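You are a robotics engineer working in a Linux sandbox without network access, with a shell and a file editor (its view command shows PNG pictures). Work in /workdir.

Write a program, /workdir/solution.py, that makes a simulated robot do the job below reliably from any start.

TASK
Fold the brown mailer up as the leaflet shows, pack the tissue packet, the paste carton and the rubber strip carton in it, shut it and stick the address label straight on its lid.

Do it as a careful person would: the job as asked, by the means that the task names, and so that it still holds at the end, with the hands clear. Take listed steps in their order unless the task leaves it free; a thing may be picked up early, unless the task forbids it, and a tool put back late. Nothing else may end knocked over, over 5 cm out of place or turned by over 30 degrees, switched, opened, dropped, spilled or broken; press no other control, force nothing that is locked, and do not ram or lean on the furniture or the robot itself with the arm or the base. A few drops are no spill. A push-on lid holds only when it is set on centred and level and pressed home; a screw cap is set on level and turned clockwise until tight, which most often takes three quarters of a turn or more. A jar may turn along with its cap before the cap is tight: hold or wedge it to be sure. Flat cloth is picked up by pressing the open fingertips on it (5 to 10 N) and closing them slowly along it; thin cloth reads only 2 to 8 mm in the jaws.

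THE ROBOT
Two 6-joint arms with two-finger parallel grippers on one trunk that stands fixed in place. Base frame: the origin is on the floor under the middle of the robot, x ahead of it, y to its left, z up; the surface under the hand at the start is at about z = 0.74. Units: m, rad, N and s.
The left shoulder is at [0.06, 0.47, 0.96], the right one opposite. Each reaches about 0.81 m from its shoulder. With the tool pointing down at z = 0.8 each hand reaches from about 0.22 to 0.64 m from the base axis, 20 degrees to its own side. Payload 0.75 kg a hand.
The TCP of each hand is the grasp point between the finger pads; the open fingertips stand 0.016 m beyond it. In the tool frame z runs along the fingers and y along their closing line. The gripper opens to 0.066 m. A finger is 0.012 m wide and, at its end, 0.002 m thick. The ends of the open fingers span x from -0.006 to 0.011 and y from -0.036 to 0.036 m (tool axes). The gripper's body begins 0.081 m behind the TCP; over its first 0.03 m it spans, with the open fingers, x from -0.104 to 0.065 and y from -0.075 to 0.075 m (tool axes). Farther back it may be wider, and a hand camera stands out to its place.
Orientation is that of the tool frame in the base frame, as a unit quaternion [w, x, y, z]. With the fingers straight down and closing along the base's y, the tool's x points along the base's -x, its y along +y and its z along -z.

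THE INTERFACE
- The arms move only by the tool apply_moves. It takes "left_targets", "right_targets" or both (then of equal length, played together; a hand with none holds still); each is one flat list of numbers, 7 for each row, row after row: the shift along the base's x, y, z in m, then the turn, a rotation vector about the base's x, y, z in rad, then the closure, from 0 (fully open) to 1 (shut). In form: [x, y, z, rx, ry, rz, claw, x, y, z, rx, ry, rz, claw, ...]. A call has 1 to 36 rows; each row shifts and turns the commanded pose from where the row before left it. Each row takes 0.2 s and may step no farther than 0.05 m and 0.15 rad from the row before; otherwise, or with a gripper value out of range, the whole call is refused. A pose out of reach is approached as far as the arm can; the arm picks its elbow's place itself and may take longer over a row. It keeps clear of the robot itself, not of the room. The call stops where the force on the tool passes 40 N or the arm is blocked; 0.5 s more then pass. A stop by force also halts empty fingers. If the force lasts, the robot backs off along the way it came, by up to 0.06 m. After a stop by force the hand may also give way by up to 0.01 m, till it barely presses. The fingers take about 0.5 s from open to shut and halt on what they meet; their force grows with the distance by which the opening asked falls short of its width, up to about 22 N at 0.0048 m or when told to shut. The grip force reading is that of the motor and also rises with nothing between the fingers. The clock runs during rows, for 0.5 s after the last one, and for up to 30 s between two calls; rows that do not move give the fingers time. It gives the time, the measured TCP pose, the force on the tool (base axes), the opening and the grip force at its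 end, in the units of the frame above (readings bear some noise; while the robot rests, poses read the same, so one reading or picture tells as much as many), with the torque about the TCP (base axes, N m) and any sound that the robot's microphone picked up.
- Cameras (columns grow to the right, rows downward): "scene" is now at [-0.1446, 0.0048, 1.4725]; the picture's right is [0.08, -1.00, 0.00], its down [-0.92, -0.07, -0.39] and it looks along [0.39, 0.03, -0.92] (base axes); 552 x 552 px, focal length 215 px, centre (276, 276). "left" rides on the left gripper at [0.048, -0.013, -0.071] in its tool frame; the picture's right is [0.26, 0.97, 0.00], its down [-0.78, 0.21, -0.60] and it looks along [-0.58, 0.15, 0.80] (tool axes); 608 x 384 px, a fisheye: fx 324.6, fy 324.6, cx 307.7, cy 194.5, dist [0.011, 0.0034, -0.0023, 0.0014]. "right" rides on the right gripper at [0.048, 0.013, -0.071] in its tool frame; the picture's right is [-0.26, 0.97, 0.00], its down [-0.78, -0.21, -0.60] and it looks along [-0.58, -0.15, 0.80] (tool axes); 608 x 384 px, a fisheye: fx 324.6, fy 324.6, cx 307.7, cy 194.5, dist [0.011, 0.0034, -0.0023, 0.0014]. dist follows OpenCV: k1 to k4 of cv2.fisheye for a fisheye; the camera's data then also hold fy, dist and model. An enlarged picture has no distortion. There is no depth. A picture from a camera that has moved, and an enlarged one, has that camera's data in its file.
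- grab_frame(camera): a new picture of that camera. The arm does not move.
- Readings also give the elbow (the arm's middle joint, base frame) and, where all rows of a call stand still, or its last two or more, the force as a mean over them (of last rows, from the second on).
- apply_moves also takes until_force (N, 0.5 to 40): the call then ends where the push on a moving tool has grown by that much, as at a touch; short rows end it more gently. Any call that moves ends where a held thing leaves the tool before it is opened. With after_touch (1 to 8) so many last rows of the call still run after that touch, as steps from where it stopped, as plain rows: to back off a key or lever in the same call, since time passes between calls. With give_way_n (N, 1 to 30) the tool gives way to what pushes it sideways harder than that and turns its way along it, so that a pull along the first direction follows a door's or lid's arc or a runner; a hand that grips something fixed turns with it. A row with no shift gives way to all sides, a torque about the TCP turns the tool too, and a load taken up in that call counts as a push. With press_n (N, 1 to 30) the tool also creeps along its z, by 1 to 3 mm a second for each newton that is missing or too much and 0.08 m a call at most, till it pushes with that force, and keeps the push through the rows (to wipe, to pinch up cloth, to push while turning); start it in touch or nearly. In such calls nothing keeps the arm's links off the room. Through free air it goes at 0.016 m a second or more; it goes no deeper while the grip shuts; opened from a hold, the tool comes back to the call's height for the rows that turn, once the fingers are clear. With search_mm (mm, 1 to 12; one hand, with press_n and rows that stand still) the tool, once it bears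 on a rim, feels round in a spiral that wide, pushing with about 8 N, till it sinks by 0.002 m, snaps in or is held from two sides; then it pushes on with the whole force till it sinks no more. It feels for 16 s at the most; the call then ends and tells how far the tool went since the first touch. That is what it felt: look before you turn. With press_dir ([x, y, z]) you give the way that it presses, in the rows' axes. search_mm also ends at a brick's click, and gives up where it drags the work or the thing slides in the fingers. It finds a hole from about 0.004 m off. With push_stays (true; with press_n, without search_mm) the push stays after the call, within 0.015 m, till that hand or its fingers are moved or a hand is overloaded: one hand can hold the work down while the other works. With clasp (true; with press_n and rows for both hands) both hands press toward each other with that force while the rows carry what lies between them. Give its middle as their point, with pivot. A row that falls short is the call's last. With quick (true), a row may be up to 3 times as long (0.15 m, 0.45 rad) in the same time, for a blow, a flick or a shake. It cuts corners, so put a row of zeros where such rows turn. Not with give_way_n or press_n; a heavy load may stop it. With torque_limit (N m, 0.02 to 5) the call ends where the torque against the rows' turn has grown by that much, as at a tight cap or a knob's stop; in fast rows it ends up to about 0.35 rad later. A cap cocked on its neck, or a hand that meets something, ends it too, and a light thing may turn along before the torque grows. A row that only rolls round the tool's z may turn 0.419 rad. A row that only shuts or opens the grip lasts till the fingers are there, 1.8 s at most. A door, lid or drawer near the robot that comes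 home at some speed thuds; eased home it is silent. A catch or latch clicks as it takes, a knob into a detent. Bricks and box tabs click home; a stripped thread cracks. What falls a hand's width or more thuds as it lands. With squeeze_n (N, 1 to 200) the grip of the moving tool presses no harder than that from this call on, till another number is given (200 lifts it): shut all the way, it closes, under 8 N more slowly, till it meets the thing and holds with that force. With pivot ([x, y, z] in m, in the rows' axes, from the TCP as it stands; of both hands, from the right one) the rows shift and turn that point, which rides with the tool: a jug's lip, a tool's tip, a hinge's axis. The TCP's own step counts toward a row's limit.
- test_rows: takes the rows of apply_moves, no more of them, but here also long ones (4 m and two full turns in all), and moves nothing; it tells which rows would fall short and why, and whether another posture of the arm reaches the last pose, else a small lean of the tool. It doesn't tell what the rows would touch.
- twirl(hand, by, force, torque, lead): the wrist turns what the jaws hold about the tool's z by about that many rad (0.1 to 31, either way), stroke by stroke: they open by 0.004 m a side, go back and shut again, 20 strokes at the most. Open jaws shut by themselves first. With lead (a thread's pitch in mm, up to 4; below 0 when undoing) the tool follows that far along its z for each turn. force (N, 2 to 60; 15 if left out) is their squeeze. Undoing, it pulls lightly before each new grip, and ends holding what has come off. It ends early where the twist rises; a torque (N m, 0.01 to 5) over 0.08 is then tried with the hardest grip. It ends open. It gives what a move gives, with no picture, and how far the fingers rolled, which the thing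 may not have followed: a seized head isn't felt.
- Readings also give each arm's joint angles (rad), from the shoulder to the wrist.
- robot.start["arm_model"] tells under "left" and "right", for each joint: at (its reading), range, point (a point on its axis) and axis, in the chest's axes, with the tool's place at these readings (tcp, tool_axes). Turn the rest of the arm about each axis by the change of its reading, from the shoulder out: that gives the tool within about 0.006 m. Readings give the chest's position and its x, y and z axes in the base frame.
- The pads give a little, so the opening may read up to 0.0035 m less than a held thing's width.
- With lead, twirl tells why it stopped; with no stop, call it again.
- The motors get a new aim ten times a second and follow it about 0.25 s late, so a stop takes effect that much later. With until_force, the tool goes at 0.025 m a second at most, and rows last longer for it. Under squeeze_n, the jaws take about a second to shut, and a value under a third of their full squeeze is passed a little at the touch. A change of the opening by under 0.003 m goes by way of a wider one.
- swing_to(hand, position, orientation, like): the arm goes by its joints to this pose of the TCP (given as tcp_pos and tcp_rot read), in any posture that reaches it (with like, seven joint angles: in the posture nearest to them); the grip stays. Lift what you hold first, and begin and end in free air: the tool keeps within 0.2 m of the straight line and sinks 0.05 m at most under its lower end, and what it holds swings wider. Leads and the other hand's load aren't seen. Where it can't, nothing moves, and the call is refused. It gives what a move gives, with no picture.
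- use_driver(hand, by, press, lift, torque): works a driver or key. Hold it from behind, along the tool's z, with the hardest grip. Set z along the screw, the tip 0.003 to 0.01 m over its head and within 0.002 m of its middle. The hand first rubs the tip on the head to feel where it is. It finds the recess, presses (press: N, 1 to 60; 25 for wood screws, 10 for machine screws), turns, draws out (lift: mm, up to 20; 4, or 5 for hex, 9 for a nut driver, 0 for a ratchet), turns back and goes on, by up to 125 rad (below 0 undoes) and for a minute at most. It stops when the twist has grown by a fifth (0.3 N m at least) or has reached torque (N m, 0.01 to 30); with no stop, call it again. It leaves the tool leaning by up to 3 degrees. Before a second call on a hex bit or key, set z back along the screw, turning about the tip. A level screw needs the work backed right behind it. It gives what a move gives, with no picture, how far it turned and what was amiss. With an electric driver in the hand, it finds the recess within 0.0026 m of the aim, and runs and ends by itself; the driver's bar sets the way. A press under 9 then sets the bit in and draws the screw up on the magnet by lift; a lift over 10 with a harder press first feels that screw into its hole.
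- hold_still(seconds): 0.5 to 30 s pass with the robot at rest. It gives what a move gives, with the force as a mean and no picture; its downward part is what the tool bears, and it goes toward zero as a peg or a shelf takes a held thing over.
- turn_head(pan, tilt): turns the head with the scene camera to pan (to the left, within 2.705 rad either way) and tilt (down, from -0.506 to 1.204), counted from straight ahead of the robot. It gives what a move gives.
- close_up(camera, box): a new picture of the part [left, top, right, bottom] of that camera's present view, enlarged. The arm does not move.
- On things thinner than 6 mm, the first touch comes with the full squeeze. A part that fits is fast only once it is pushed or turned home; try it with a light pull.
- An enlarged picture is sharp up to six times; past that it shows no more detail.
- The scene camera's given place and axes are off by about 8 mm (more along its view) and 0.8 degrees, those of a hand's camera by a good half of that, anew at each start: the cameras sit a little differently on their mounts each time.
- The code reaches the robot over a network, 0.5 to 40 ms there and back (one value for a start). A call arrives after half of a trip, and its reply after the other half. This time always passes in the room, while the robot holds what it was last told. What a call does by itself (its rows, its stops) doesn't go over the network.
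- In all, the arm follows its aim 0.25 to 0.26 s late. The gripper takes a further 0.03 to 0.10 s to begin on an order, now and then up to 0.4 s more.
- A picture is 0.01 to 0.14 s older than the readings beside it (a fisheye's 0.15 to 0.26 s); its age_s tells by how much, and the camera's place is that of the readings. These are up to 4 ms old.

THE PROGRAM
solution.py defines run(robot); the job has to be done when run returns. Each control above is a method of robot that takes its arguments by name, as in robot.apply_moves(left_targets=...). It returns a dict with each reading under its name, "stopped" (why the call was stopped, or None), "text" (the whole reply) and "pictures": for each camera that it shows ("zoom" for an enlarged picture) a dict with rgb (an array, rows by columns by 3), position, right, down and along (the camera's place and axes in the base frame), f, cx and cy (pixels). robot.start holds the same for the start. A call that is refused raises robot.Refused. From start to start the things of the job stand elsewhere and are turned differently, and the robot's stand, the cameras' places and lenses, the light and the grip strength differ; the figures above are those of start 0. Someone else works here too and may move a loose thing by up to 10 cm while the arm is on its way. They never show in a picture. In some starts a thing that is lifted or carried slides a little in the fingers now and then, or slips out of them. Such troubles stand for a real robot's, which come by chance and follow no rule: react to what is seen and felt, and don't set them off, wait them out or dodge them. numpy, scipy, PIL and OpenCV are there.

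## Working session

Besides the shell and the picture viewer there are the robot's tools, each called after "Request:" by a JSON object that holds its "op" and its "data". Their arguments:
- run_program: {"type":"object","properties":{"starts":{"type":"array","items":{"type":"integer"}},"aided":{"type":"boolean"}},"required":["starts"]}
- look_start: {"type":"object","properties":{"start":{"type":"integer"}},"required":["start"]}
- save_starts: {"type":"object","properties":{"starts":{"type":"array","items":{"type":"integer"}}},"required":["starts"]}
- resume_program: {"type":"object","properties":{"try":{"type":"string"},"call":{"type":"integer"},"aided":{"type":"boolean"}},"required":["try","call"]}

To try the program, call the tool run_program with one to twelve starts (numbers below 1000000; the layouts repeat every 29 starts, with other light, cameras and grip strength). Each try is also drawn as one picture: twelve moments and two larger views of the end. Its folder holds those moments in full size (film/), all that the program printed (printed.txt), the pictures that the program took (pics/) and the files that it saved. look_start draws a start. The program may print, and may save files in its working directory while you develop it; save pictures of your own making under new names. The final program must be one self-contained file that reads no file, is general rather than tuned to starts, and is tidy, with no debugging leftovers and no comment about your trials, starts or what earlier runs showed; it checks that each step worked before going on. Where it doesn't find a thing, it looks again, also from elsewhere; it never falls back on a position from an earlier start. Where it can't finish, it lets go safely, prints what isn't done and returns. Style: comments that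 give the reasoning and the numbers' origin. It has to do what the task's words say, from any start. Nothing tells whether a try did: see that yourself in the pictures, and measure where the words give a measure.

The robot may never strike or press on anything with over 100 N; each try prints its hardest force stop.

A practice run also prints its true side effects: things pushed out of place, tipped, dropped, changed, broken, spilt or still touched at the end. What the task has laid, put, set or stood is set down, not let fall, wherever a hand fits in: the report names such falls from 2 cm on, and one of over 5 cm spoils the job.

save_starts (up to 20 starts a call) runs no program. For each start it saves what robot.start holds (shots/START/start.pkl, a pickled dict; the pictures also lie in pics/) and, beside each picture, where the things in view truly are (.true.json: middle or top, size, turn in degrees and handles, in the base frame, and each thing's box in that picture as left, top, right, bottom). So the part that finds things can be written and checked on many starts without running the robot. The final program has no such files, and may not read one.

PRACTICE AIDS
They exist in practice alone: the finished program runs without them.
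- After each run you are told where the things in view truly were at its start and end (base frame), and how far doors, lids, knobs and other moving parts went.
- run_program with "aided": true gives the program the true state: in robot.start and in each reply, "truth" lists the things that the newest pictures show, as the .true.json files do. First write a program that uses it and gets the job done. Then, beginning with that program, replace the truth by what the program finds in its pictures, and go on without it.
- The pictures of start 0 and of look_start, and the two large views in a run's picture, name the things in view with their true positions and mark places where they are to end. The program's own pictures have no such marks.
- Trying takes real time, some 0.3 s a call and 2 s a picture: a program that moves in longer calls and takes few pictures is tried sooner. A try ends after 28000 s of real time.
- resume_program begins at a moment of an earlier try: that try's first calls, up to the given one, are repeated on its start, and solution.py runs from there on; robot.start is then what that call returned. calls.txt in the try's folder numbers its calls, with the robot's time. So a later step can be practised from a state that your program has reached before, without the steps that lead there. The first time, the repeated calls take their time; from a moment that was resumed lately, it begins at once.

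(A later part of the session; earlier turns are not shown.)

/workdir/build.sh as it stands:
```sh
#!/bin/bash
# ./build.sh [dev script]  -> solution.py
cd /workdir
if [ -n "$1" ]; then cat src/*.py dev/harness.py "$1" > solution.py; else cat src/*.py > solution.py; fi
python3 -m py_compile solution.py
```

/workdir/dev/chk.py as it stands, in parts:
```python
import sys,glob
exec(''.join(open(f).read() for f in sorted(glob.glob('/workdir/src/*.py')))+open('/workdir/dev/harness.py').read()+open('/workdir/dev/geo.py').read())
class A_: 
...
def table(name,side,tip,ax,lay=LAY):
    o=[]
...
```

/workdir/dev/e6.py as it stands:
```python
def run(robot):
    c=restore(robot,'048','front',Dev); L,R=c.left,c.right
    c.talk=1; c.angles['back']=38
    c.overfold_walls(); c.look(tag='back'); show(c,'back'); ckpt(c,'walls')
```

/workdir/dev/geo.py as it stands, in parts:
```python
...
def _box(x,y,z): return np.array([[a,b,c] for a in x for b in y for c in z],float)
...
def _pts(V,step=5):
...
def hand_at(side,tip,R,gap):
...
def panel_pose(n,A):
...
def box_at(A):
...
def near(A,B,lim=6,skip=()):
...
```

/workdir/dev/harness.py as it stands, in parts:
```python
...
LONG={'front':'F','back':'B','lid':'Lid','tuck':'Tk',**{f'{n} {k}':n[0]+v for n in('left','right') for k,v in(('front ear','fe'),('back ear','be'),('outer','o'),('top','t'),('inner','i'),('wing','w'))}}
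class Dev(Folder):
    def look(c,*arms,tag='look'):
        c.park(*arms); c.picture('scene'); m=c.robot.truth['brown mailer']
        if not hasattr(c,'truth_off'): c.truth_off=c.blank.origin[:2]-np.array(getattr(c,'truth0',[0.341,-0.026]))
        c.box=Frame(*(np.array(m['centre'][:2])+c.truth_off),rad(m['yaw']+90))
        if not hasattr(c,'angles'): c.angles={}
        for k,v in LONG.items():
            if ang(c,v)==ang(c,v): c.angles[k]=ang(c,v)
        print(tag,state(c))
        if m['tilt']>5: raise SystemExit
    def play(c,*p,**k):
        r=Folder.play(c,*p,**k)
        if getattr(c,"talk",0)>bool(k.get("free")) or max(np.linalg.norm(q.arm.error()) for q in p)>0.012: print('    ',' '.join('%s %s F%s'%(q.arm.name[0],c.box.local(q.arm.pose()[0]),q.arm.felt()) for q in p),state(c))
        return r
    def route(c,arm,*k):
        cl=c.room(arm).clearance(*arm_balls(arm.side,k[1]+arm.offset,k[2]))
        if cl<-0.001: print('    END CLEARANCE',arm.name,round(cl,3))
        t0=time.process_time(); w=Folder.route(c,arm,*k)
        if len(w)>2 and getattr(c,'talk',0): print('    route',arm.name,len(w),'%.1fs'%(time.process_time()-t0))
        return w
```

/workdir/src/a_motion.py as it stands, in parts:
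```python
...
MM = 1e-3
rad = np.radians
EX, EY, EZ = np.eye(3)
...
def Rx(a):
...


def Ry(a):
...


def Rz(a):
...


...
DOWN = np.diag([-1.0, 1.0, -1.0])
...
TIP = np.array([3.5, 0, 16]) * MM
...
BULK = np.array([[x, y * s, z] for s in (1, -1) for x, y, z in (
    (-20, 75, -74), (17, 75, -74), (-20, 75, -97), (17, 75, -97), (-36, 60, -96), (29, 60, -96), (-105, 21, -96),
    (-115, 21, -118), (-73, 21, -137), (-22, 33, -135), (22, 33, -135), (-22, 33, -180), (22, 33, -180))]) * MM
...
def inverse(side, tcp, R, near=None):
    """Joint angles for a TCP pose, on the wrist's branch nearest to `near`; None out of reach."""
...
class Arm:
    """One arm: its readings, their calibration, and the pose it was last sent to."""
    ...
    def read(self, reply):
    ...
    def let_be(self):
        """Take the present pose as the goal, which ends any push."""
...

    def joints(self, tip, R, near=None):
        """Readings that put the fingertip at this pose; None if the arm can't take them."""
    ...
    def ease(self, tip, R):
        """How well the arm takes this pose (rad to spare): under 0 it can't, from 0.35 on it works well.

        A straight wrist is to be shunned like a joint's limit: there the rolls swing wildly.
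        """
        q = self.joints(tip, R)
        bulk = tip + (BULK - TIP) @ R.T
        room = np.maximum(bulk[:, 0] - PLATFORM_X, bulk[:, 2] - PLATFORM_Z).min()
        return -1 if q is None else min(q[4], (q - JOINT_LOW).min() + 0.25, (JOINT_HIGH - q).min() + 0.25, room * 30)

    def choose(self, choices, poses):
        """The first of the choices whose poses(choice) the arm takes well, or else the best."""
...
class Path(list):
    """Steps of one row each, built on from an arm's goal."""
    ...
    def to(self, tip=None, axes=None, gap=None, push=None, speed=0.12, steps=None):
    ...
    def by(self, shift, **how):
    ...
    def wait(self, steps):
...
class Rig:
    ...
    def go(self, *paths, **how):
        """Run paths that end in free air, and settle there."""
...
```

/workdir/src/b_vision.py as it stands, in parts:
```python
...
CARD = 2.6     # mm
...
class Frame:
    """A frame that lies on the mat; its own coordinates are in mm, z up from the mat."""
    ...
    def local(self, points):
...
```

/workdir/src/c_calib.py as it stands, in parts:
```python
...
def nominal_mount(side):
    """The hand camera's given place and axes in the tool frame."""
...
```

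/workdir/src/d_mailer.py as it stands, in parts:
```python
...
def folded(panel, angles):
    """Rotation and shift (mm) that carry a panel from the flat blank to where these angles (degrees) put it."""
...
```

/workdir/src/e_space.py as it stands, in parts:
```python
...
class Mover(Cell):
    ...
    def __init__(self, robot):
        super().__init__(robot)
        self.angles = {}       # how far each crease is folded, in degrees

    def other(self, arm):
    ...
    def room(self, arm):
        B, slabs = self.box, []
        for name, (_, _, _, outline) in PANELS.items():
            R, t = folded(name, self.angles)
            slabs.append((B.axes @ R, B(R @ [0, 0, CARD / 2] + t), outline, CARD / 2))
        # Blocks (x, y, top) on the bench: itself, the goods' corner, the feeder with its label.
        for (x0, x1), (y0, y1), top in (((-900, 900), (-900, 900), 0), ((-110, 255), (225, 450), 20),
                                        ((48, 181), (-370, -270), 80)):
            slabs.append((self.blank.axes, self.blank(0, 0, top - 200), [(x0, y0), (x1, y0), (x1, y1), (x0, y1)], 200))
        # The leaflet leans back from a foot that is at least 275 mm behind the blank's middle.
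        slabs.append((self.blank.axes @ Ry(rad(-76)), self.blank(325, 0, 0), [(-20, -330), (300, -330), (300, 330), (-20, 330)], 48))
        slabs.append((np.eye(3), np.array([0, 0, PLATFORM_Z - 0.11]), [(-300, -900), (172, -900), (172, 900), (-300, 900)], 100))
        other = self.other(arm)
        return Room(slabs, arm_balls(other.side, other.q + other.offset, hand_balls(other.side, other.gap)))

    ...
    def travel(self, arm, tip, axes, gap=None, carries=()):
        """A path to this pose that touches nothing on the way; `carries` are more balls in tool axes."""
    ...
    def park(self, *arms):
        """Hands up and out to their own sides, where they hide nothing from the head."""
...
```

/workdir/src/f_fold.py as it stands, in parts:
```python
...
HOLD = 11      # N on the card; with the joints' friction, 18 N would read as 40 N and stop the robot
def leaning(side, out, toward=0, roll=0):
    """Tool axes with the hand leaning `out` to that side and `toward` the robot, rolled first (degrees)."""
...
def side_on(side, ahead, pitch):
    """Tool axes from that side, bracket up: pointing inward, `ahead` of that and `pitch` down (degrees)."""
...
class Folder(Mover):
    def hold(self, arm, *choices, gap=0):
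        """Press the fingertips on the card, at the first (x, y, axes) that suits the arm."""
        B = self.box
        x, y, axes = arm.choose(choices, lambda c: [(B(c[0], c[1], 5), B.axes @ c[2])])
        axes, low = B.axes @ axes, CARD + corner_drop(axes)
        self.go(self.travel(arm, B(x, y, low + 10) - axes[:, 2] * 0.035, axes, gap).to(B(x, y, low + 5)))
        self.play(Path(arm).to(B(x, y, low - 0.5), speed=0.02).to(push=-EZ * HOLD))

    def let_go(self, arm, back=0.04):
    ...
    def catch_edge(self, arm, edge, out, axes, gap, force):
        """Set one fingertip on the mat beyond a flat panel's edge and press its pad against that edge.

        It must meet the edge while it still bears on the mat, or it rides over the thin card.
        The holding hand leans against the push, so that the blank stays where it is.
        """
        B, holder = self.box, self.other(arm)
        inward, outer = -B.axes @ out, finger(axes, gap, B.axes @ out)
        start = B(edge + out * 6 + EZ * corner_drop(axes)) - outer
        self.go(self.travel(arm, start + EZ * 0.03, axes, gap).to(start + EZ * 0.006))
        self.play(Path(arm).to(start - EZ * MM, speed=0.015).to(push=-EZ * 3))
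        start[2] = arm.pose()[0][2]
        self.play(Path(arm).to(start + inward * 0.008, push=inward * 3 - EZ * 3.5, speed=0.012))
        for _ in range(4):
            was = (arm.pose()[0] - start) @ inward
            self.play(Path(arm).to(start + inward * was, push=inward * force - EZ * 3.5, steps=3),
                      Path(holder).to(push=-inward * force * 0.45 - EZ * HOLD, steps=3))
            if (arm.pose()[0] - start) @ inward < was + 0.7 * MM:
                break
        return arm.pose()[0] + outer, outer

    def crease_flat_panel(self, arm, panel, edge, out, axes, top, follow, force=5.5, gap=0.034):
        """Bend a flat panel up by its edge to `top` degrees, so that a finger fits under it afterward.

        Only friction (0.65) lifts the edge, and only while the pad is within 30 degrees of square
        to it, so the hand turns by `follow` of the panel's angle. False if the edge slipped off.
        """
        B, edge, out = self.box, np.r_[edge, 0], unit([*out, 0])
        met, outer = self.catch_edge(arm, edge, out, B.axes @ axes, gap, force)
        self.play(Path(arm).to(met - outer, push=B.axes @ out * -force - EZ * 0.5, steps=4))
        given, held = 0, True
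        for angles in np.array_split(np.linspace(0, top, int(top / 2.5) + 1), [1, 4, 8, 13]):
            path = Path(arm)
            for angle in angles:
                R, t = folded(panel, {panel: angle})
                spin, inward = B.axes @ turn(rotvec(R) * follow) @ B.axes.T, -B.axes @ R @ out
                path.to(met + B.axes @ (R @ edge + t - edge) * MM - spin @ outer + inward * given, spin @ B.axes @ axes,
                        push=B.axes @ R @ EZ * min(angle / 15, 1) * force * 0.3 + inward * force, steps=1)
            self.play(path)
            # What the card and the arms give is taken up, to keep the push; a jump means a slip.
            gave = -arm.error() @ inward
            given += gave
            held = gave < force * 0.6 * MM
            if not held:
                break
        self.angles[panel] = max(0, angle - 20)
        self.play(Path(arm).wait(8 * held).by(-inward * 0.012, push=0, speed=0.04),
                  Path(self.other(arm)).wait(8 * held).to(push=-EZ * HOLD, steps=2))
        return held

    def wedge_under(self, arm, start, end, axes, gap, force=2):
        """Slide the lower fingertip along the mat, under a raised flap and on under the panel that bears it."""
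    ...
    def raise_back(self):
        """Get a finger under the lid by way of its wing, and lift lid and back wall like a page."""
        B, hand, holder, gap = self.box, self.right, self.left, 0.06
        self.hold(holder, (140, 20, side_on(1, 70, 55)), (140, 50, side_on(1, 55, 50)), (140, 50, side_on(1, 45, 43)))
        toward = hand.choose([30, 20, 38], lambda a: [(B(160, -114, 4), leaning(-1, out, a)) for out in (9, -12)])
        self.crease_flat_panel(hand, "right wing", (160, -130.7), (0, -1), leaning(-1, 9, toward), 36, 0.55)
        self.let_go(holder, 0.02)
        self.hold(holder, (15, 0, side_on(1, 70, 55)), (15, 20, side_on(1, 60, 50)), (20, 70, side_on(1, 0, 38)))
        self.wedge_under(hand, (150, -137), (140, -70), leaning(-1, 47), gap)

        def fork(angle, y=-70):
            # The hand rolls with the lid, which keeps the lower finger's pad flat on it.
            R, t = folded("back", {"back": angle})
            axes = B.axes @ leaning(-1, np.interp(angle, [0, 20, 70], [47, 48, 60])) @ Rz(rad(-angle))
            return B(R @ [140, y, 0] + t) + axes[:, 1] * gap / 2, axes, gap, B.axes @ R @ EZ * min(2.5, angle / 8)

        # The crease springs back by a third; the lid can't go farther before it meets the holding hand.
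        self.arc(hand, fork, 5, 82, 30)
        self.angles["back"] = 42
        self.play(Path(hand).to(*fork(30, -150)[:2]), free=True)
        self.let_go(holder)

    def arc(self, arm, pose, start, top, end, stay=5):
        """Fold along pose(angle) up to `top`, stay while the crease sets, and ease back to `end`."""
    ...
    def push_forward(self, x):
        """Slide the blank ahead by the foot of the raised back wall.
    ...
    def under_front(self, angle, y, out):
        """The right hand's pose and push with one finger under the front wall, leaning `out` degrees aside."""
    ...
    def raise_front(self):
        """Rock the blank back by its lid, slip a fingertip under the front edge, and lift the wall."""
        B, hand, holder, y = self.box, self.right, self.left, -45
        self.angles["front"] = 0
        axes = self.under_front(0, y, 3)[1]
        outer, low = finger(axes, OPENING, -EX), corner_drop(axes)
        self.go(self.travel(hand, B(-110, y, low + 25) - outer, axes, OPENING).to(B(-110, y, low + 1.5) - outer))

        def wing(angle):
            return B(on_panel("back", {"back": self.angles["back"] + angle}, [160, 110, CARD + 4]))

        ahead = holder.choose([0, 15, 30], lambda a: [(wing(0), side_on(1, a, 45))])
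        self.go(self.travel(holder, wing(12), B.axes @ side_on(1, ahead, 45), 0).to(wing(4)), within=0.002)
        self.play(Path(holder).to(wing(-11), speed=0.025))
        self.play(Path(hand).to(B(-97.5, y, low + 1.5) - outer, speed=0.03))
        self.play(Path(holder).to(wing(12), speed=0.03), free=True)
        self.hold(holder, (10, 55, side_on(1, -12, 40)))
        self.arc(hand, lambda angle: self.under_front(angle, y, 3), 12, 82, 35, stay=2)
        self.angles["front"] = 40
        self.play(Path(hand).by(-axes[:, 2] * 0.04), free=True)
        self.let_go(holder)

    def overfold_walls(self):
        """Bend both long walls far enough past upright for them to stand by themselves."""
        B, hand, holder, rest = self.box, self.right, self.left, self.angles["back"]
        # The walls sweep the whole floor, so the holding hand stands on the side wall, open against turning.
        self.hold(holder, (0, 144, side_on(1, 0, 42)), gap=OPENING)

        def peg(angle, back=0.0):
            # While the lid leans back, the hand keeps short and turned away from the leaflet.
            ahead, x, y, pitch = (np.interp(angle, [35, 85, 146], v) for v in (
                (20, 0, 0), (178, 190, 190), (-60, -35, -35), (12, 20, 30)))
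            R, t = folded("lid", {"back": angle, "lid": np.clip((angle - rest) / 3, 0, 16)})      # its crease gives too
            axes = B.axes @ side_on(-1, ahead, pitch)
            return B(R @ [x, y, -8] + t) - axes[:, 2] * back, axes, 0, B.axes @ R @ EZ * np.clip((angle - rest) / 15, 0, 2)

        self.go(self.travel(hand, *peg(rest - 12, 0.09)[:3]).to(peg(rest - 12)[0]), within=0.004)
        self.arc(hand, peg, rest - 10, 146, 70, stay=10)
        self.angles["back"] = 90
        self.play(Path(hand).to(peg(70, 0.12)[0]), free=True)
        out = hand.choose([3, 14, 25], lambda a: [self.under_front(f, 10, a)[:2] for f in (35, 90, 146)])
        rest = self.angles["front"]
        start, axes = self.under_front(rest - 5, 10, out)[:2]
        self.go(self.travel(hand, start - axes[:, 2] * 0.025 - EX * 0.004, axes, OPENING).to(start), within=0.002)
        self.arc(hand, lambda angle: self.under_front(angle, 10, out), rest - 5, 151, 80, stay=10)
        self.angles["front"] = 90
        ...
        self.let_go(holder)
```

Request:
{"op": "resume_program", "data": {"try": "048_start13", "call": 104, "aided": true}}

```text
start 13: the program ran to its end; ended at 236 s after 5 calls; force stops 0; side effects: parcel left side is still touched; parcel label feed is still touched; picture: runs/050_start13/film.png
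truly, at the start (base frame, m): brown mailer middle [0.341, -0.026, 0.75], turned -90.0 degrees; tissue packet middle [0.413, 0.273, 0.757], turned 120.0 degrees; brown mailer inside top [0.345, -0.026, 0.752], turned -90.0 degrees; paste carton middle [0.302, 0.379, 0.758], turned -155.0 degrees; rubber strip carton middle [0.531, 0.151, 0.757], turned -98.0 degrees; address label middle [0.411, -0.346, 0.824], turned -90.0 degrees; brown mailer right outer wall middle [0.34, -0.148, 0.75], turned to 0.0 degrees (shut 90.0, open 0.0); brown mailer right back ear middle [0.415, -0.137, 0.75], turned to 0.0 degrees (shut 90.0, open 0.0); brown mailer right wall top middle [0.339, -0.181, 0.75], turned to -0.0 degrees (shut 90.0, open 0.0); brown mailer right front ear middle [0.265, -0.136, 0.75], turned to -0.0 degrees (shut 90.0, open 0.0); brown mailer back wall middle [0.417, -0.026, 0.75], turned to -0.0 degrees (shut 90.0, open 0.0); brown mailer front wall middle [0.264, -0.025, 0.75], turned to 0.0 degrees (shut 90.0, open 0.0); packing board middle [0.413, -0.026, 0.744], turned -90.0 degrees; brown mailer right inner wall middle [0.339, -0.212, 0.75], turned to -0.0 degrees (shut 90.0, open 0.0); brown mailer left inner wall middle [0.342, 0.16, 0.75], turned to -0.0 degrees (shut 90.0, open 0.0); brown mailer left wall top middle [0.342, 0.129, 0.75], turned to -0.0 degrees (shut 90.0, open 0.0)
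truly, at the end (base frame, m): brown mailer middle [0.388, -0.028, 0.75], turned -87.0 degrees; tissue packet middle [0.413, 0.273, 0.757], turned 120.0 degrees; brown mailer inside top [0.392, -0.028, 0.752], turned -87.0 degrees; paste carton middle [0.302, 0.379, 0.758], turned -155.0 degrees; rubber strip carton middle [0.531, 0.151, 0.757], turned -98.0 degrees; address label middle [0.411, -0.346, 0.824], turned -90.0 degrees; brown mailer left wall top middle [0.379, 0.126, 0.751], turned to 1.3 degrees (shut 90.0, open 0.0); brown mailer left outer wall middle [0.38, 0.094, 0.75], turned to -0.1 degrees (shut 90.0, open 0.0); brown mailer left inner wall middle [0.377, 0.158, 0.751], turned to -0.0 degrees (shut 90.0, open 0.0); brown mailer right lid wing middle [0.519, -0.123, 0.819], turned to 17.7 degrees (shut 90.0, open 0.0); brown mailer left front ear middle [0.313, 0.078, 0.768], turned to 0.0 degrees (shut 90.0, open 0.0); brown mailer left back ear middle [0.45, 0.086, 0.767], turned to 0.2 degrees (shut 90.0, open 0.0); brown mailer right back ear middle [0.463, -0.135, 0.767], turned to 0.2 degrees (shut 90.0, open 0.0); brown mailer left lid wing middle [0.511, 0.082, 0.814], turned to 0.2 degrees (shut 90.0, open 0.0); brown mailer lid middle [0.517, -0.021, 0.814], turned to 0.2 degrees (shut 90.0, open 0.0); packing board middle [0.413, -0.026, 0.744], turned -90.0 degrees
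truly, parts that move: brown mailer right outer wall turns from 90 (shut) to 0 (open) degrees: 0 at the start, 0 to 0 on the way, 0 at the end; brown mailer right back ear turns from 90 (shut) to 0 (open) degrees: 0 at the start, 0 to 0.2 on the way, 0.2 at the end; brown mailer right wall top turns from 90 (shut) to 0 (open) degrees: -0 at the start, -0 to -0 on the way, -0 at the end; brown mailer right front ear turns from 90 (shut) to 0 (open) degrees: -0 at the start, -0 to -0 on the way, 0 at the end; brown mailer back wall turns from 90 (shut) to 0 (open) degrees: -0 at the start, -0 to 37.7 on the way, 37.7 at the end; brown mailer front wall turns from 90 (shut) to 0 (open) degrees: 0 at the start, 0 to 39.8 on the way, 39.8 at the end; brown mailer right inner wall turns from 90 (shut) to 0 (open) degrees: -0 at the start, -0 to -0 on the way, -0 at the end; brown mailer left inner wall turns from 90 (shut) to 0 (open) degrees: -0 at the start, -0 to -0 on the way, -0 at the end
     l [ -0.9 143.9   6.2] F[ -0.3   0.7 -10.6] F=40 B=38 lt=1 box[43.6  3.9  1. ] yaw3 tilt0
    END CLEARANCE right -0.008
   STOP call 109 stopped in row 20 (right hand): the arm was blocked; the commanded pose is now the measured one
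```

```bash
cd /workdir; cat > /tmp/p2.py <<'E'
exec(open('/workdir/dev/chk.py').read())
def fork(b,y=-70):
    ax=leaning(-1,np.interp(b,[0,20,70],[47,48,60]))@Rz(rad(-b)); R,t=panel_pose('B',{'B':b})
    return R@[140,y,0]+t+ax[:,1]*30,ax
for b in(82,95,105): table('fork%d'%b,-1,*fork(b)); print(near(hand_at(-1,*fork(b),60),room(244),10),near(hand_at(-1,*fork(b),60),box_at({'B':b,'rw':18}),3))
def xmin(tip,ax):
    p=np.array(tip)+(BULK-TIP)@ax.T/MM; return p[p[:,2]<151,0].min()
for x,y,h,p in((10,55,0,38),(10,55,-12,38),(0,55,-12,36),(10,60,-20,36),(-10,55,0,36),(-10,50,10,36),(-20,40,30,40),(-20,40,45,40),(-10,40,60,45),(15,62,-8,35)):
    ax=side_on(1,h,p); H=hand_at(1,(x,y,5),ax,0); print((x,y,h,p),'boxx>=%.0f'%(177-xmin((x,y,5),ax)))
    for b in(45,60,75,90,98,105):
        s=near(H,{k:v for k,v in box_at({'B':b,'Lid':4}).items() if k in('B','Lid','Tk','lw','lbe')},3)+' '+near(H,hand_at(-1,*fork(b),60),10)
        if s.strip(): print('    ',b,s)
E
python3 /tmp/p2.py
```

```text
fork82          2.0/ 0.7/-2.5  1.9/ 0.8/-2.4  1.8/ 0.9/-2.4  1.8/ 0.7/-2.3  1.6/ 0.9/-2.3  1.7/ 0.7/-2.1  1.5/ 0.9/-2.1  1.4/ 1.0/-2.2  1.5/ 0.8/-2.0  1.5/ 0.7/-1.9 
 f-/Lid:0 f-/rw:0
fork95          2.1/ 0.7/-2.8  2.0/ 0.8/-2.7  1.8/ 0.9/-2.8  1.9/ 0.7/-2.6  1.7/ 0.9/-2.6  1.8/ 0.7/-2.4  1.6/ 0.9/-2.4  1.5/ 1.0/-2.5  1.6/ 0.8/-2.3  1.6/ 0.7/-2.3 
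rail/platform:2 f-/Lid:0 f-/rw:1
fork105         2.2/ 0.8/-3.0  2.0/ 0.8/-3.0  1.9/ 0.9/-3.0  2.0/ 0.7/-2.9  1.7/ 0.9/-2.9  1.9/ 0.7/-2.6  1.6/ 0.9/-2.7  1.5/ 1.0/-2.8  1.7/ 0.8/-2.6  1.7/ 0.7/-2.5 
rail/platform:-14 plate/platform:-1 f+/platform:1 f-/Lid:0 f-/rw:2
(10, 55, 0, 38) boxx>=242
     60 rail/lw:1 
     75 rail/lw:-3 plate/lw:-1 
     90 plate/lw:-1 rail/lw:-1 
     98 d405/lw:-4 motor/lw:-4 f+/lw:-2 rail/lw:-2 d405/Tk:-1 plate/lw:-1 f+/B:2 f+/Lid:3 f+/lbe:3 
     105 motor/lw:-14 f+/lw:-9 f+/B:-4 f+/lbe:-4 rail/lw:-3 d405/lw:-2 f+/Lid:-2 d405/Tk:-1 plate/lw:-1 
(10, 55, -12, 38) boxx>=229
     45 rail/lw:1 
     60 rail/lw:-11 plate/lw:2 
     75 rail/lw:-10 plate/lw:-1 
     90 d405/lw:-5 motor/lw:-5 rail/lw:-5 f+/lbe:-4 f+/lw:-2 plate/lw:-1 d405/Lid:2 d405/Tk:2 f+/B:2 
     98 motor/lw:-15 f+/lbe:-10 f+/lw:-9 d405/lw:-5 f+/B:-5 rail/lw:-5 f+/Lid:-3 d405/Tk:-1 plate/lw:-1 
     105 motor/lw:-15 f+/B:-10 f+/lbe:-10 f+/lw:-9 f+/Lid:-5 rail/lw:-5 d405/lw:-1 plate/lw:-1 d405/Tk:2 
(0, 55, -12, 36) boxx>=238
     60 rail/lw:-5 
     75 rail/lw:-8 plate/lw:-1 rail/lbe:2 
     90 rail/lw:-4 plate/lw:-1 rail/lbe:2 
     98 motor/lw:-8 d405/lw:-6 f+/lw:-3 rail/lw:-3 f+/lbe:-1 plate/lw:-1 d405/Tk:1 rail/lbe:2 
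     105 motor/lw:-13 f+/lw:-9 f+/lbe:-6 rail/lw:-3 d405/lw:-2 f+/B:-2 f+/Lid:-2 plate/lw:-1 
(10, 60, -20, 36) boxx>=217
     45 rail/lw:-8 
     60 rail/lw:-11 plate/lw:-1 f+/lbe:3 
     75 rail/lw:-7 f+/lbe:-3 plate/lw:-1 rail/lbe:3 
     90 motor/lw:-12 f+/lbe:-10 d405/lw:-7 f+/lw:-6 f+/B:-2 plate/lw:-1 rail/lw:-1 f+/Lid:0 d405/Tk:1 
     98 f+/lbe:-10 motor/lw:-9 f+/B:-8 f+/lw:-7 d405/lw:-2 f+/Lid:-2 plate/lw:-1 rail/lw:0 
     105 f+/B:-10 f+/lbe:-10 motor/lw:-6 f+/lw:-5 f+/Lid:-1 plate/lw:-1 f-/lw:1 rail/lw:2 
(-10, 55, 0, 36) boxx>=262
     75 rail/lw:0 
     90 plate/lw:-1 rail/lw:1 
     98 plate/lw:-1 rail/lw:1 
     105 d405/lw:-1 plate/lw:-1 rail/lw:-1 motor/lw:1 
(-10, 50, 10, 36) boxx>=278
     98 plate/lw:-1 rail/lw:3 
     105 plate/lw:-1 d405/Tk:1 rail/lw:1 
(-20, 40, 30, 40) boxx>=310
     105 d405/Tk:2 
(-20, 40, 45, 40) boxx>=335
(-10, 40, 60, 45) boxx>=335
     105 d405/Tk:-2 
(15, 62, -8, 35) boxx>=228
     60 rail/lw:-5 
     75 plate/lw:0 rail/lw:1 f+/lbe:2 
     90 f+/lbe:-5 motor/lw:-3 d405/lw:-2 f+/lw:-2 plate/lw:-1 f+/B:3 
     98 f+/lbe:-10 motor/lw:-5 f+/B:-3 f+/lw:-3 plate/lw:-1 d405/lw:0 
     105 f+/lbe:-10 f+/B:-6 motor/lw:-6 f+/lw:-4 plate/lw:-1 
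```

```bash
cd /workdir; sed -i 's/(-60, -35, -35), (12, 20, 30)/(-60, -35, -35), (22, 22, 30)/' src/f_fold.py
cat > dev/dry.py <<'E'
"""Dev only: kinematic dry run of the steps over layouts; reports reach, keep-out and clearance of fixed things / other hand."""
exec(open('/workdir/dev/chk.py').read())
import inspect, collections
LAYS={0:(244,14),7:(282,-14),17:(289,-71),18:(298,25),1:(341,-78),10:(340,85),13:(341,-26),2:(398,-25),14:(391,-117),23:(395,35),27:(389,76)}
class NoRobot:
    def __getattr__(s,k): return lambda **kw:None
def fake_arm(name):
    a=Arm.__new__(Arm); a.name=name; a.side=1 if name=='left' else -1; a.offset=np.zeros(6); a.gap=a.width=0.066
    a.q=inverse(a.side,np.array([0.27,0.43*a.side,0.97])-(Rx(rad(-15*a.side))@DOWN)@TIP,Rx(rad(-15*a.side))@DOWN); a.let_be(); a.mount=nominal_mount(a.side); return a
TOP=globals().get('Job') or globals().get('Packer') or Folder
class Dry(TOP):
    def __init__(c,lay,x=None,yaw=0):
        c.robot=NoRobot(); c.left,c.right=c.arms=fake_arm('left'),fake_arm('right'); c.angles={}; c.lay=lay; c.stopped=None
        X,Y=LAYS[lay]; c.blank=Frame(X*MM,Y*MM); c.box=Frame(max(X,x or 0)*MM,Y*MM,rad(yaw)); c.bad={}; c.rows=0
        c.fixed={k:v for k,v in room(X).items() if k!='mat'}
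        c.foot=360 if lay==0 else 275
        c.fixed['leaf']=_pts(np.array([[x+0.25*z,y,z] for x in(c.foot,c.foot+60) for y in(-330,330) for z in(-9,300)],float),999)
    def take(c,r): pass
    def settle(c,*a,**k): pass
    def look(c,*arms,**k): c.park(*arms)
    def note(c,key,val,txt=''):
        f=[x for x in inspect.stack(0) if x.function not in('note','play','go','arc','hold','let_go','<module>','park','dry','<lambda>','look')]
        key=(f[0].function+':%d'%f[0].lineno if f else '?',key)
        if key not in c.bad or val<c.bad[key][0]: c.bad[key]=(val,txt)
    def play(c,*paths,free=False,**o):
        n=max(len(p) for p in paths); c.rows+=n+5.5*(1+n//34)
        for p in paths: p.wait(n-len(p))
        for k in range(n):
            for p in paths:
                a=p.arm; tip,ax,gap,push=p[k]; q=a.joints(tip,ax,a.q)
                if q is None: c.note(a.name[0]+' REACH',-1,str(c.box.local(tip))); continue
                a.q=q; a.gap=a.width=gap; a.let_be(); a.push=push
                e=a.ease(tip,ax)
                if e<0.27: c.note(a.name[0]+' ease',round(e,2),'q'+str(q)+' x%.0f'%(min([1]+[b[0] for b in tip+(BULK-TIP)@ax.T if b[2]<0.9])/MM))
            if k%3==0 or k==n-1:
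                H=[hand_at(a.side,c.blank.local(a.goal),a.goal_axes,round(a.gap/MM/6)*6) for a in c.arms]
                for p in paths:
                    h=H[p.arm is c.right]
                    for s in (near(h,c.fixed,6),near(h,H[p.arm is c.left],8),near({m:v for m,v in h.items() if m[0]!='f'},{'mat':MATB},6)):
                        if s: w=s.split()[0]; c.note(p.arm.name[0]+' '+w.split(':')[0],int(w.split(':')[1]))
        return True
MATB=_pts(_box((-400,400),(-600,600),(-50,0)),999)
def dry(steps,lays=LAYS,**kw):
    for lay in lays:
        c=Dry(lay,**kw)
        try: steps(c)
        except Failed as e: print(lay,'FAILED',e)
        print(lay,'%.0fs'%(c.rows*0.2),'; '.join('%s %s=%s %s'%(*k,*v) for k,v in c.bad.items()))
E
cat > /tmp/p5.py <<'E'
exec(open('/workdir/dev/dry.py').read())
def steps(c):
    c.angles={'back':38,'right wing':18}
    c.raise_front(); c.overfold_walls(); c.look()
dry(steps,x=386)
E
time python3 /tmp/p5.py
```

```text
0 100s 
7 104s raise_front:1030 l rail/leaf=2 ; raise_front:1031 l rail/leaf=-21 ; raise_front:1033 l rail/leaf=-16 ; overfold_walls:1054 r rail/leaf=-20 ; overfold_walls:1055 r rail/leaf=-17 
17 103s raise_front:1031 l rail/leaf=-14 ; raise_front:1033 l rail/leaf=-9 ; overfold_walls:1054 r rail/leaf=-13 ; overfold_walls:1055 r rail/leaf=-10 
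18 101s raise_front:1031 l rail/leaf=-5 ; raise_front:1033 l rail/leaf=-1 ; overfold_walls:1054 r rail/leaf=-4 ; overfold_walls:1055 r rail/leaf=-1 
1 104s 
10 100s 
13 100s 
2 101s 
14 100s overfold_walls:1061 r ease=0.21 q[ 1.2  0.3  1.9 -0.5  0.8 -0.1] x1000
23 102s 
27 102s 
real	0m18.467s
user	0m18.249s
sys	0m0.069s
```

```bash
cd /workdir; python3 - <<'E'
s=open('src/f_fold.py').read()
s=s.replace("(20, 0, 0), (178, 190, 190), (-60, -35, -35), (22, 22, 30)","(30, 0, 0), (172, 190, 190), (-66, -35, -35), (22, 22, 30)")
s=s.replace("[160, 110, CARD + 4]","[150, 105, CARD + 4]")
s=s.replace("""        ahead = holder.choose([0, 15, 30], lambda a: [(wing(0), side_on(1, a, 45))])
        self.go(self.travel(holder, wing(12), B.axes @ side_on(1, ahead, 45), 0)""","""        over = holder.choose([side_on(1, a, 45) for a in (40, 25, 10)], lambda R: [(wing(12), R), (wing(-11), R)])
        self.go(self.travel(holder, wing(12), over, 0)""")
s=s.replace("(10, 55, side_on(1, -12, 40))","(5, 55, side_on(1, -3, 40))")
s=s.replace("hand.choose([3, 14, 25]","hand.choose([3, 14, 25]").replace("[self.under_front(f, 10, a)[:2] for f in (35, 90, 146)]","[self.under_front(f, 10, a)[:2] for f in (30, 90, 151)]")
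open('src/f_fold.py','w').write(s)
E
python3 /tmp/p5.py; cat > /tmp/p2.py <<'E'
exec(open('/workdir/dev/chk.py').read())
rest=38
for b,back in((26,90),(26,40),(28,0),(38,0),(50,0),(65,0),(85,0)):
    ahead,x,y,pitch=(np.interp(b,[35,85,146],v) for v in((30, 0, 0), (172, 190, 190), (-66, -35, -35), (22, 22, 30)))
    A={'B':b,'Lid':np.clip((b-rest)/3,0,16),'rw':18,'F':40}; R,t=panel_pose('Lid',A); ax=side_on(-1,ahead,pitch)
    tip=R@[x,y,-8]+t-ax[:,2]*back; A['B']=max(b,rest); W=hand_at(-1,tip,ax,0)
    print(b,tip,near(W,box_at(A),5))
E
python3 /tmp/p2.py
```

```text
0 101s 
7 99s overfold_walls:1054 r rail/leaf=4 
17 98s 
18 100s 
1 98s 
10 101s 
13 100s 
2 99s 
14 99s overfold_walls:1061 r ease=0.21 q[ 1.2  0.3  1.9 -0.5  0.8 -0.1] x1000
23 101s 
27 100s 
26 [ 121.8 -138.3   81.2] 
26 [144.9 -98.1  62.5] f+/rw:-7 f-/rw:-6
28 [161.8 -66.   51.5] f+/rw:-10 f+/Lid:-5 f-/rw:-5 f-/Lid:4
38 [152.2 -64.1  71.3] f-/rw:-10 f-/Lid:-4 f+/Lid:-3 f+/rw:-3
50 [134.6 -56.7  98.4] f-/rw:-6 f-/Lid:-5 f-/Tk:-2 f+/Lid:-1 f+/rw:-1
65 [102.3 -47.4 125.6] f+/Lid:-3 f-/Tk:-3 f+/Tk:-2 f+/rw:-1 f-/Lid:-1 f-/rw:1
85 [ 46.1 -35.  143.8] f+/Tk:-9 f+/Lid:-6 f+/rw:2
```

```bash
cd /workdir; ./build.sh dev/e6.py
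```

```text
(no output)
```

Request:
{"op": "resume_program", "data": {"try": "048_start13", "call": 104, "aided": true}}

```text
start 13: the program ran to its end; ended at 317 s after 23 calls; force stops 0; side effects: none; picture: runs/051_start13/film.png
truly, at the start (base frame, m): brown mailer middle [0.341, -0.026, 0.75], turned -90.0 degrees; tissue packet middle [0.413, 0.273, 0.757], turned 120.0 degrees; brown mailer inside top [0.345, -0.026, 0.752], turned -90.0 degrees; paste carton middle [0.302, 0.379, 0.758], turned -155.0 degrees; rubber strip carton middle [0.531, 0.151, 0.757], turned -98.0 degrees; address label middle [0.411, -0.346, 0.824], turned -90.0 degrees; brown mailer right outer wall middle [0.34, -0.148, 0.75], turned to 0.0 degrees (shut 90.0, open 0.0); brown mailer right back ear middle [0.415, -0.137, 0.75], turned to 0.0 degrees (shut 90.0, open 0.0); brown mailer right wall top middle [0.339, -0.181, 0.75], turned to -0.0 degrees (shut 90.0, open 0.0); brown mailer right front ear middle [0.265, -0.136, 0.75], turned to -0.0 degrees (shut 90.0, open 0.0); brown mailer back wall middle [0.417, -0.026, 0.75], turned to -0.0 degrees (shut 90.0, open 0.0); brown mailer front wall middle [0.264, -0.025, 0.75], turned to 0.0 degrees (shut 90.0, open 0.0); packing board middle [0.413, -0.026, 0.744], turned -90.0 degrees; brown mailer right inner wall middle [0.339, -0.212, 0.75], turned to -0.0 degrees (shut 90.0, open 0.0); brown mailer left inner wall middle [0.342, 0.16, 0.75], turned to -0.0 degrees (shut 90.0, open 0.0); brown mailer left wall top middle [0.342, 0.129, 0.75], turned to -0.0 degrees (shut 90.0, open 0.0)
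truly, at the end (base frame, m): brown mailer middle [0.4, -0.027, 0.765], turned -84.0 degrees; tissue packet middle [0.413, 0.273, 0.757], turned 120.0 degrees; brown mailer inside top [0.404, -0.026, 0.765], turned -84.0 degrees; paste carton middle [0.302, 0.38, 0.758], turned -155.0 degrees; rubber strip carton middle [0.531, 0.151, 0.757], turned -98.0 degrees; address label middle [0.411, -0.346, 0.824], turned -90.0 degrees; label feeder middle [0.471, -0.347, 0.786], turned -90.0 degrees; bare wing panel middle [0.389, -0.645, 0.753], turned 90.0 degrees; brown mailer right inner wall middle [0.42, -0.212, 0.765], turned to -0.0 degrees (shut 90.0, open 0.0); brown mailer right front ear middle [0.372, -0.141, 0.806], turned to -3.8 degrees (shut 90.0, open 0.0); brown mailer right wall top middle [0.417, -0.181, 0.765], turned to -0.0 degrees (shut 90.0, open 0.0); brown mailer left inner wall middle [0.379, 0.158, 0.765], turned to -0.0 degrees (shut 90.0, open 0.0); brown mailer right outer wall middle [0.413, -0.148, 0.765], turned to 0.0 degrees (shut 90.0, open 0.0); bare tail panel middle [0.39, -0.72, 0.753], turned -90.0 degrees; brown mailer left wall top middle [0.382, 0.127, 0.765], turned to 0.5 degrees (shut 90.0, open 0.0); brown mailer left front ear middle [0.347, 0.078, 0.806], turned to -3.8 degrees (shut 90.0, open 0.0)
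truly, parts that move: brown mailer right outer wall turns from 90 (shut) to 0 (open) degrees: 0 at the start, 0 to 0 on the way, 0 at the end; brown mailer right back ear turns from 90 (shut) to 0 (open) degrees: 0 at the start, 0 to 0.2 on the way, 0.1 at the end; brown mailer right wall top turns from 90 (shut) to 0 (open) degrees: -0 at the start, -0 to -0 on the way, -0 at the end; brown mailer right front ear turns from 90 (shut) to 0 (open) degrees: -0 at the start, -16.3 to -0 on the way, -3.8 at the end; brown mailer back wall turns from 90 (shut) to 0 (open) degrees: -0 at the start, -0 to 37.7 on the way, 20.3 at the end; brown mailer front wall turns from 90 (shut) to 0 (open) degrees: 0 at the start, 0 to 143.9 on the way, 85.4 at the end; brown mailer right inner wall turns from 90 (shut) to 0 (open) degrees: -0 at the start, -0 to -0 on the way, -0 at the end; brown mailer left inner wall turns from 90 (shut) to 0 (open) degrees: -0 at the start, -0 to -0 on the way, -0 at the end
     l [  1.2 144.2   6.3] F[ -0.2  -0.5 -11.5] F=40 B=38 lt=1 box[43.6  3.9  1. ] yaw3 tilt0
     r [-81.8 -34.7  61.9] F[-1.4 -4.8  1.3] F=40 lbe=1 lt=1 box[44.6  3.9  1. ] yaw4 tilt0
     r [ 88.4 -45.1 130.8] F[ 2.2  2.5 -0.6] F=40 B=21 lbe=1 lt=1 rw=62 box[44.6  3.9  1. ] yaw4 tilt0
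    route right 4 0.1s
     r [ 0.8  8.7 32.3] F[ 6.   4.3 -6.7] F=141 B=21 lfe=-8 rfe=-8 lbe=1 lt=1 box[52.6  4.1  1. ] yaw6 tilt0
     r [-28.7  11.6  61.5] F[ 0.  -0.  -1.1] F=85 B=21 lfe=-4 rfe=-4 lbe=1 lt=1 box[52.6  4.1  1. ] yaw7 tilt0
    route right 3 0.0s
back lfe=-4 rfe=-4 box[55.6  5.1 16. ] yaw6 tilt17
```

```bash
cd /workdir; python3 - <<'E'
s=open('src/f_fold.py').read()
a=s.index('        def peg(angle'); b=s.index('        out = hand.choose([3, 14')
s=s[:a]+'''        def peg(angle, back=0.0):
            # It bears on the tuck, beyond the wing; while the lid leans back, the hand turns away from the leaflet.
            axes = B.axes @ side_on(-1, *(np.interp(angle, [50, 90, 146], v) for v in ((25, 0, 0), (18, 18, 30))))
            R, t = folded("lid", {"back": angle, "lid": np.clip((angle - rest) / 3, 0, 16)})      # its crease gives too
            tip = B(R @ [212, np.interp(angle, [50, 90], [-52, -35]), -8] + t)
            return tip - axes[:, 2] * back, axes, 0, B.axes @ R @ EZ * np.clip((angle - rest) / 15, 0, 1.8)

        self.go(self.travel(hand, *peg(rest - 9, 0.05)[:3]).to(peg(rest - 9)[0]), within=0.004)
        self.arc(hand, peg, rest - 9, 146, 70, stay=10)
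        self.angles["back"] = 90
        self.play(Path(hand).to(peg(70, 0.08)[0]), free=True)
'''+s[b:]
s=s.replace("""self.hold(holder, (15, 0, side_on(1, 70, 55)), (15, 20, side_on(1, 60, 50)), (20, 70, side_on(1, 0, 38)))""",
"""self.hold(holder, (-8, 42, side_on(1, 18, 38)), (-10, 50, side_on(1, 8, 36)), (2, 55, side_on(1, 4, 36)), (20, 68, side_on(1, 0, 37)))""")
s=s.replace("""        self.arc(hand, fork, 5, 82, 30)
        self.angles["back"] = 42
        self.play(Path(hand).to(*fork(30, -150)[:2]), free=True)""","""        top = np.interp(B.local(holder.goal)[0], [-8, 20], [98, 84])
        self.arc(hand, fork, 5, top, top - 52)
        self.angles["back"] = top - 45
        self.play(Path(hand).to(*fork(top - 52, -150)[:2]), free=True)""")
s=s.replace("""        self.play(Path(arm).wait(8 * held).by(-inward * 0.012, push=0, speed=0.04),
                  Path(self.other(arm)).wait(8 * held).to(push=-EZ * HOLD, steps=2))""","""        self.play(Path(arm).wait(8 * held).by(-inward * 0.012, push=0, speed=0.04))""")
s=s.replace("""push=inward * force - EZ * 3.5, steps=3),
                      Path(holder).to(push=-inward * force * 0.45 - EZ * HOLD, steps=3))""","""push=inward * force - EZ * 3.5, steps=3))""")
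s=s.replace("""        The holding hand leans against the push, so that the blank stays where it is.
        \"\"\"
        B, holder = self.box, self.other(arm)
""","""        \"\"\"
        B = self.box
""")
open('src/f_fold.py','w').write(s)
s=open('dev/dry.py').read()
s=s.replace("a.let_be(); a.push=push","a.let_be(); a.push=push")
open('dev/dry.py','w').write(s)
E
cat > /tmp/p5.py <<'E'
exec(open('/workdir/dev/dry.py').read())
def steps(c):
    c.raise_back(); c.look()
    if c.box.origin[0]<0.38: c.push_forward(0.386); c.look()
    c.raise_front(); c.overfold_walls(); c.look()
dry(steps)
E
python3 /tmp/p5.py
```

```text
0 FAILED no clear way for the right hand
0 143s crease_flat_panel:936 r plate/rail=-1 ; crease_flat_panel:944 r plate/rail=-1 ; raise_back:962 l plate/rail=6 ; raise_back:962 l rail/plate=6 
7 200s crease_flat_panel:936 r plate/rail=-1 ; crease_flat_panel:944 r plate/rail=-1 ; raise_back:962 l plate/rail=6 ; raise_back:962 l rail/plate=6 ; raise_back:963 l d405/wrist=7 ; overfold_walls:1051 r rail/leaf=-29 ; overfold_walls:1052 r rail/leaf=-29 
17 194s 
18 201s crease_flat_panel:936 r plate/rail=-1 ; crease_flat_panel:944 r plate/rail=-1 ; raise_back:962 l plate/rail=6 ; raise_back:962 l rail/plate=6 ; overfold_walls:1051 r rail/leaf=-15 ; overfold_walls:1052 r rail/leaf=-15 
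1 192s 
10 200s crease_flat_panel:936 r rail/rail=-8 ; crease_flat_panel:944 r rail/rail=-8 ; raise_back:962 l rail/rail=-3 
13 197s crease_flat_panel:936 r plate/rail=-1 ; crease_flat_panel:944 r plate/rail=-1 ; raise_back:962 l plate/rail=6 ; raise_back:962 l rail/plate=6 
2 177s crease_flat_panel:936 r plate/rail=-1 ; crease_flat_panel:944 r plate/rail=-1 ; raise_back:962 l plate/rail=6 ; raise_back:962 l rail/plate=6 
14 177s raise_back:959 l ease=0.23 q[-0.9  0.9  1.2  0.3  0.2 -0.3] x395; raise_back:962 l ease=0.23 q[-0.9  1.   1.1  0.3  0.2 -0.3] x387; raise_back:963 l ease=0.25 q[-0.9  1.   1.1  0.1  0.3 -0.1] x383; overfold_walls:1058 r ease=0.21 q[ 1.2  0.3  1.9 -0.5  0.8 -0.1] x1000
23 182s crease_flat_panel:936 r rail/rail=-8 ; crease_flat_panel:944 r rail/rail=-8 ; raise_back:962 l rail/rail=-3 
27 182s crease_flat_panel:936 r plate/rail=6 ; crease_flat_panel:936 r REACH=-1 [ 160.  -108.3   19.9]; crease_flat_panel:944 r plate/rail=6 ; wedge_under:954 r ease=0.26 q[0.6 1.2 0.8 0.9 0.9 0.1] x505; wedge_under:954 r REACH=-1 [140.6 -53.5  21.9]; raise_back:974 r ease=0.27 q[0.6 1.1 0.8 0.9 0.9 0.1] x496
```

```bash
cd /workdir; python3 - <<'E'
s=open('src/f_fold.py').read()
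a=s.index('        self.hold(holder, (140, 20'); b=s.index('        def fork(')
s=s[:a]+'''        self.hold(holder, (140, 45, side_on(1, 58, 52)), (140, 55, side_on(1, 62, 62)), (140, 55, side_on(1, 35, 40)))
        out, toward = hand.choose([(10, 30), (12, 36), (10, 20), (15, 40)],
                                  lambda c: [(B(158, -106, z), leaning(-1, c[0] - turned, c[1])) for z, turned in ((4, 0), (25, 20))])
        self.crease_flat_panel(hand, "right wing", (158, -130.7), (0, -1), leaning(-1, out, toward), 36, 0.55)
        self.let_go(holder, 0.02)
        self.hold(holder, (-8, 42, side_on(1, 18, 38)), (-10, 50, side_on(1, 8, 36)), (-3, 53, side_on(1, 4, 36)),
                  (20, 68, side_on(1, 0, 37)))
        ahead = hand.choose([Rz(rad(-a)) for a in (0, 8, 16)], lambda R: [(B(140, -50, 20), R @ leaning(-1, 47))])
        self.wedge_under(hand, (150, -137), (140, -70), ahead @ leaning(-1, 47), gap)

'''+s[b:]
s=s.replace("axes = B.axes @ leaning(-1, np.interp(angle, [0, 20, 70]","axes = B.axes @ ahead @ leaning(-1, np.interp(angle, [0, 20, 70]")
s=s.replace("hand.choose([3, 14, 25]","hand.choose([3, -8, 14, 25]")
open('src/f_fold.py','w').write(s)
s=open('src/a_motion.py').read()
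s=s.replace("room * 30)","room * 60)")
open('src/a_motion.py','w').write(s)
E
python3 /tmp/p5.py
```

```text
0 FAILED no clear way for the right hand
0 142s 
7 200s overfold_walls:1054 r rail/leaf=-29 ; overfold_walls:1055 r rail/leaf=-29 
17 197s 
18 200s overfold_walls:1054 r rail/leaf=-15 ; overfold_walls:1055 r rail/leaf=-15 
1 193s 
10 195s 
13 195s 
2 176s 
14 176s raise_back:959 l ease=0.16 q[-0.8  0.9  1.3 -0.8  0.2  0.9] x396; raise_back:963 l ease=0.17 q[-0.8  1.   1.2 -0.8  0.2  0.9] x402; raise_back:964 l ease=0.21 q[-0.8  0.9  1.2 -0.9  0.2  1. ] x397
23 182s 
27 182s 
```

```bash
cd /workdir; python3 - <<'E'
s=open('src/e_space.py').read()
s=s.replace('''        # The leaflet leans back from a foot that is at least 275 mm behind the blank's middle.
        slabs.append((self.blank.axes @ Ry(rad(-76)), self.blank(325, 0, 0),''','''        # The leaflet leans back from its foot by a quarter of its height.
        foot = self.leaflet or Frame(*self.blank(275, 0, 0)[:2])
        slabs.append((foot.axes @ Ry(rad(-76)), foot(50, 0, 0),''')
s=s.replace("        self.angles = {}       # how far","        self.leaflet = None    # frame at the leaflet's foot\n        self.angles = {}       # how far")
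open('src/e_space.py','w').write(s)
s=open('dev/dry.py').read()
s=s.replace("c.foot=360 if lay==0 else 275","c.foot={0:360,7:295,17:300}.get(lay,275); c.leaflet=Frame((X+c.foot)*MM,Y*MM)")
open('dev/dry.py','w').write(s)
s=open('dev/harness.py').read()
s=s.replace("class Dev(Folder):\n","class Dev(globals().get('Packer') or Folder):\n    leaflet=None\n")
open('dev/harness.py','w').write(s)
E
sed -i 's/c.raise_back(); c.look()/c.raise_back(); print(c.angles["back"],end=" "); c.look()/' /tmp/p5.py; python3 /tmp/p5.py
```

```text
39.0 0 202s 
39.00000000000004 7 201s overfold_walls:1056 r rail/leaf=-11 ; overfold_walls:1057 r rail/leaf=-11 
53.0 17 197s 
39.00000000000007 18 200s overfold_walls:1056 r rail/leaf=-15 ; overfold_walls:1057 r rail/leaf=-15 
52.99999999999994 1 193s 
39.000000000000014 10 195s 
53.0 13 195s 
53.0 2 176s 
53.0 14 176s raise_back:961 l ease=0.16 q[-0.8  0.9  1.3 -0.8  0.2  0.9] x396; raise_back:965 l ease=0.17 q[-0.8  1.   1.2 -0.8  0.2  0.9] x402; raise_back:966 l ease=0.21 q[-0.8  0.9  1.2 -0.9  0.2  1. ] x397
52.99999999999997 23 182s 
53.0 27 182s 
```

```bash
cd /workdir; cat > /tmp/p2.py <<'E'
exec(open('/workdir/dev/dry.py').read())
a=fake_arm('left')
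for x,y,h,p in((-8,42,18,38),(-10,50,8,36),(-3,53,4,36),(-10,52,0,36),(-10,52,0,40),(-5,56,-5,40),(20,68,0,37)):
    o=[]
    for lay,(X,Y) in LAYS.items():
        t=np.array([X+x,Y+y,754])*MM; q=a.joints(t,side_on(1,h,p)); o.append('%d:%.2f'%(lay,a.ease(t,side_on(1,h,p)))+('' if q is None or a.ease(t,side_on(1,h,p))>.35 else '(%.1f,%.1f,%.1f)'%tuple(q[3:])))
    print((x,y,h,p),*o)
E
python3 /tmp/p2.py
```

```text
(-8, 42, 18, 38) 0:-1.00 7:-1.00 17:-1.00 18:-1.00 1:0.37 10:-1.00 13:0.33(-2.6,0.5,2.8) 2:0.45 14:0.27(-2.1,0.3,2.3) 23:0.45 27:0.37
(-10, 50, 8, 36) 0:-1.00 7:0.26(-2.5,0.7,2.9) 17:0.37 18:-1.00 1:0.51 10:0.28(-2.1,0.8,2.9) 13:0.46 2:0.60 14:0.45 23:0.54 27:0.45
(-3, 53, 4, 36) 0:-1.00 7:0.33(-2.3,0.7,2.8) 17:0.47 18:0.31(-2.2,0.7,2.8) 1:0.55 10:0.35(-2.0,0.8,2.8) 13:0.54 2:0.63 14:0.51 23:0.61 27:0.52
(-10, 52, 0, 36) 0:-1.00 7:0.37 17:0.52 18:0.34(-2.1,0.7,2.8) 1:0.58 10:0.37 13:0.58 2:0.63 14:0.50 23:0.64 27:0.55
(-10, 52, 0, 40) 0:-1.08(-2.3,0.7,2.9) 7:0.47 17:0.50 18:0.43 1:0.51 10:0.46 13:0.58 2:0.62 14:0.51 23:0.69 27:0.64
(-5, 56, -5, 40) 0:-0.48(-2.1,0.7,2.8) 7:0.55 17:0.55 18:0.51 1:0.59 10:0.53 13:0.64 2:0.62 14:0.48 23:0.69 27:0.70
(20, 68, 0, 37) 0:0.29(-2.2,0.7,2.9) 7:0.45 17:0.59 18:0.43 1:0.60 10:0.47 13:0.67 2:0.60 14:0.48 23:0.67 27:0.65
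```

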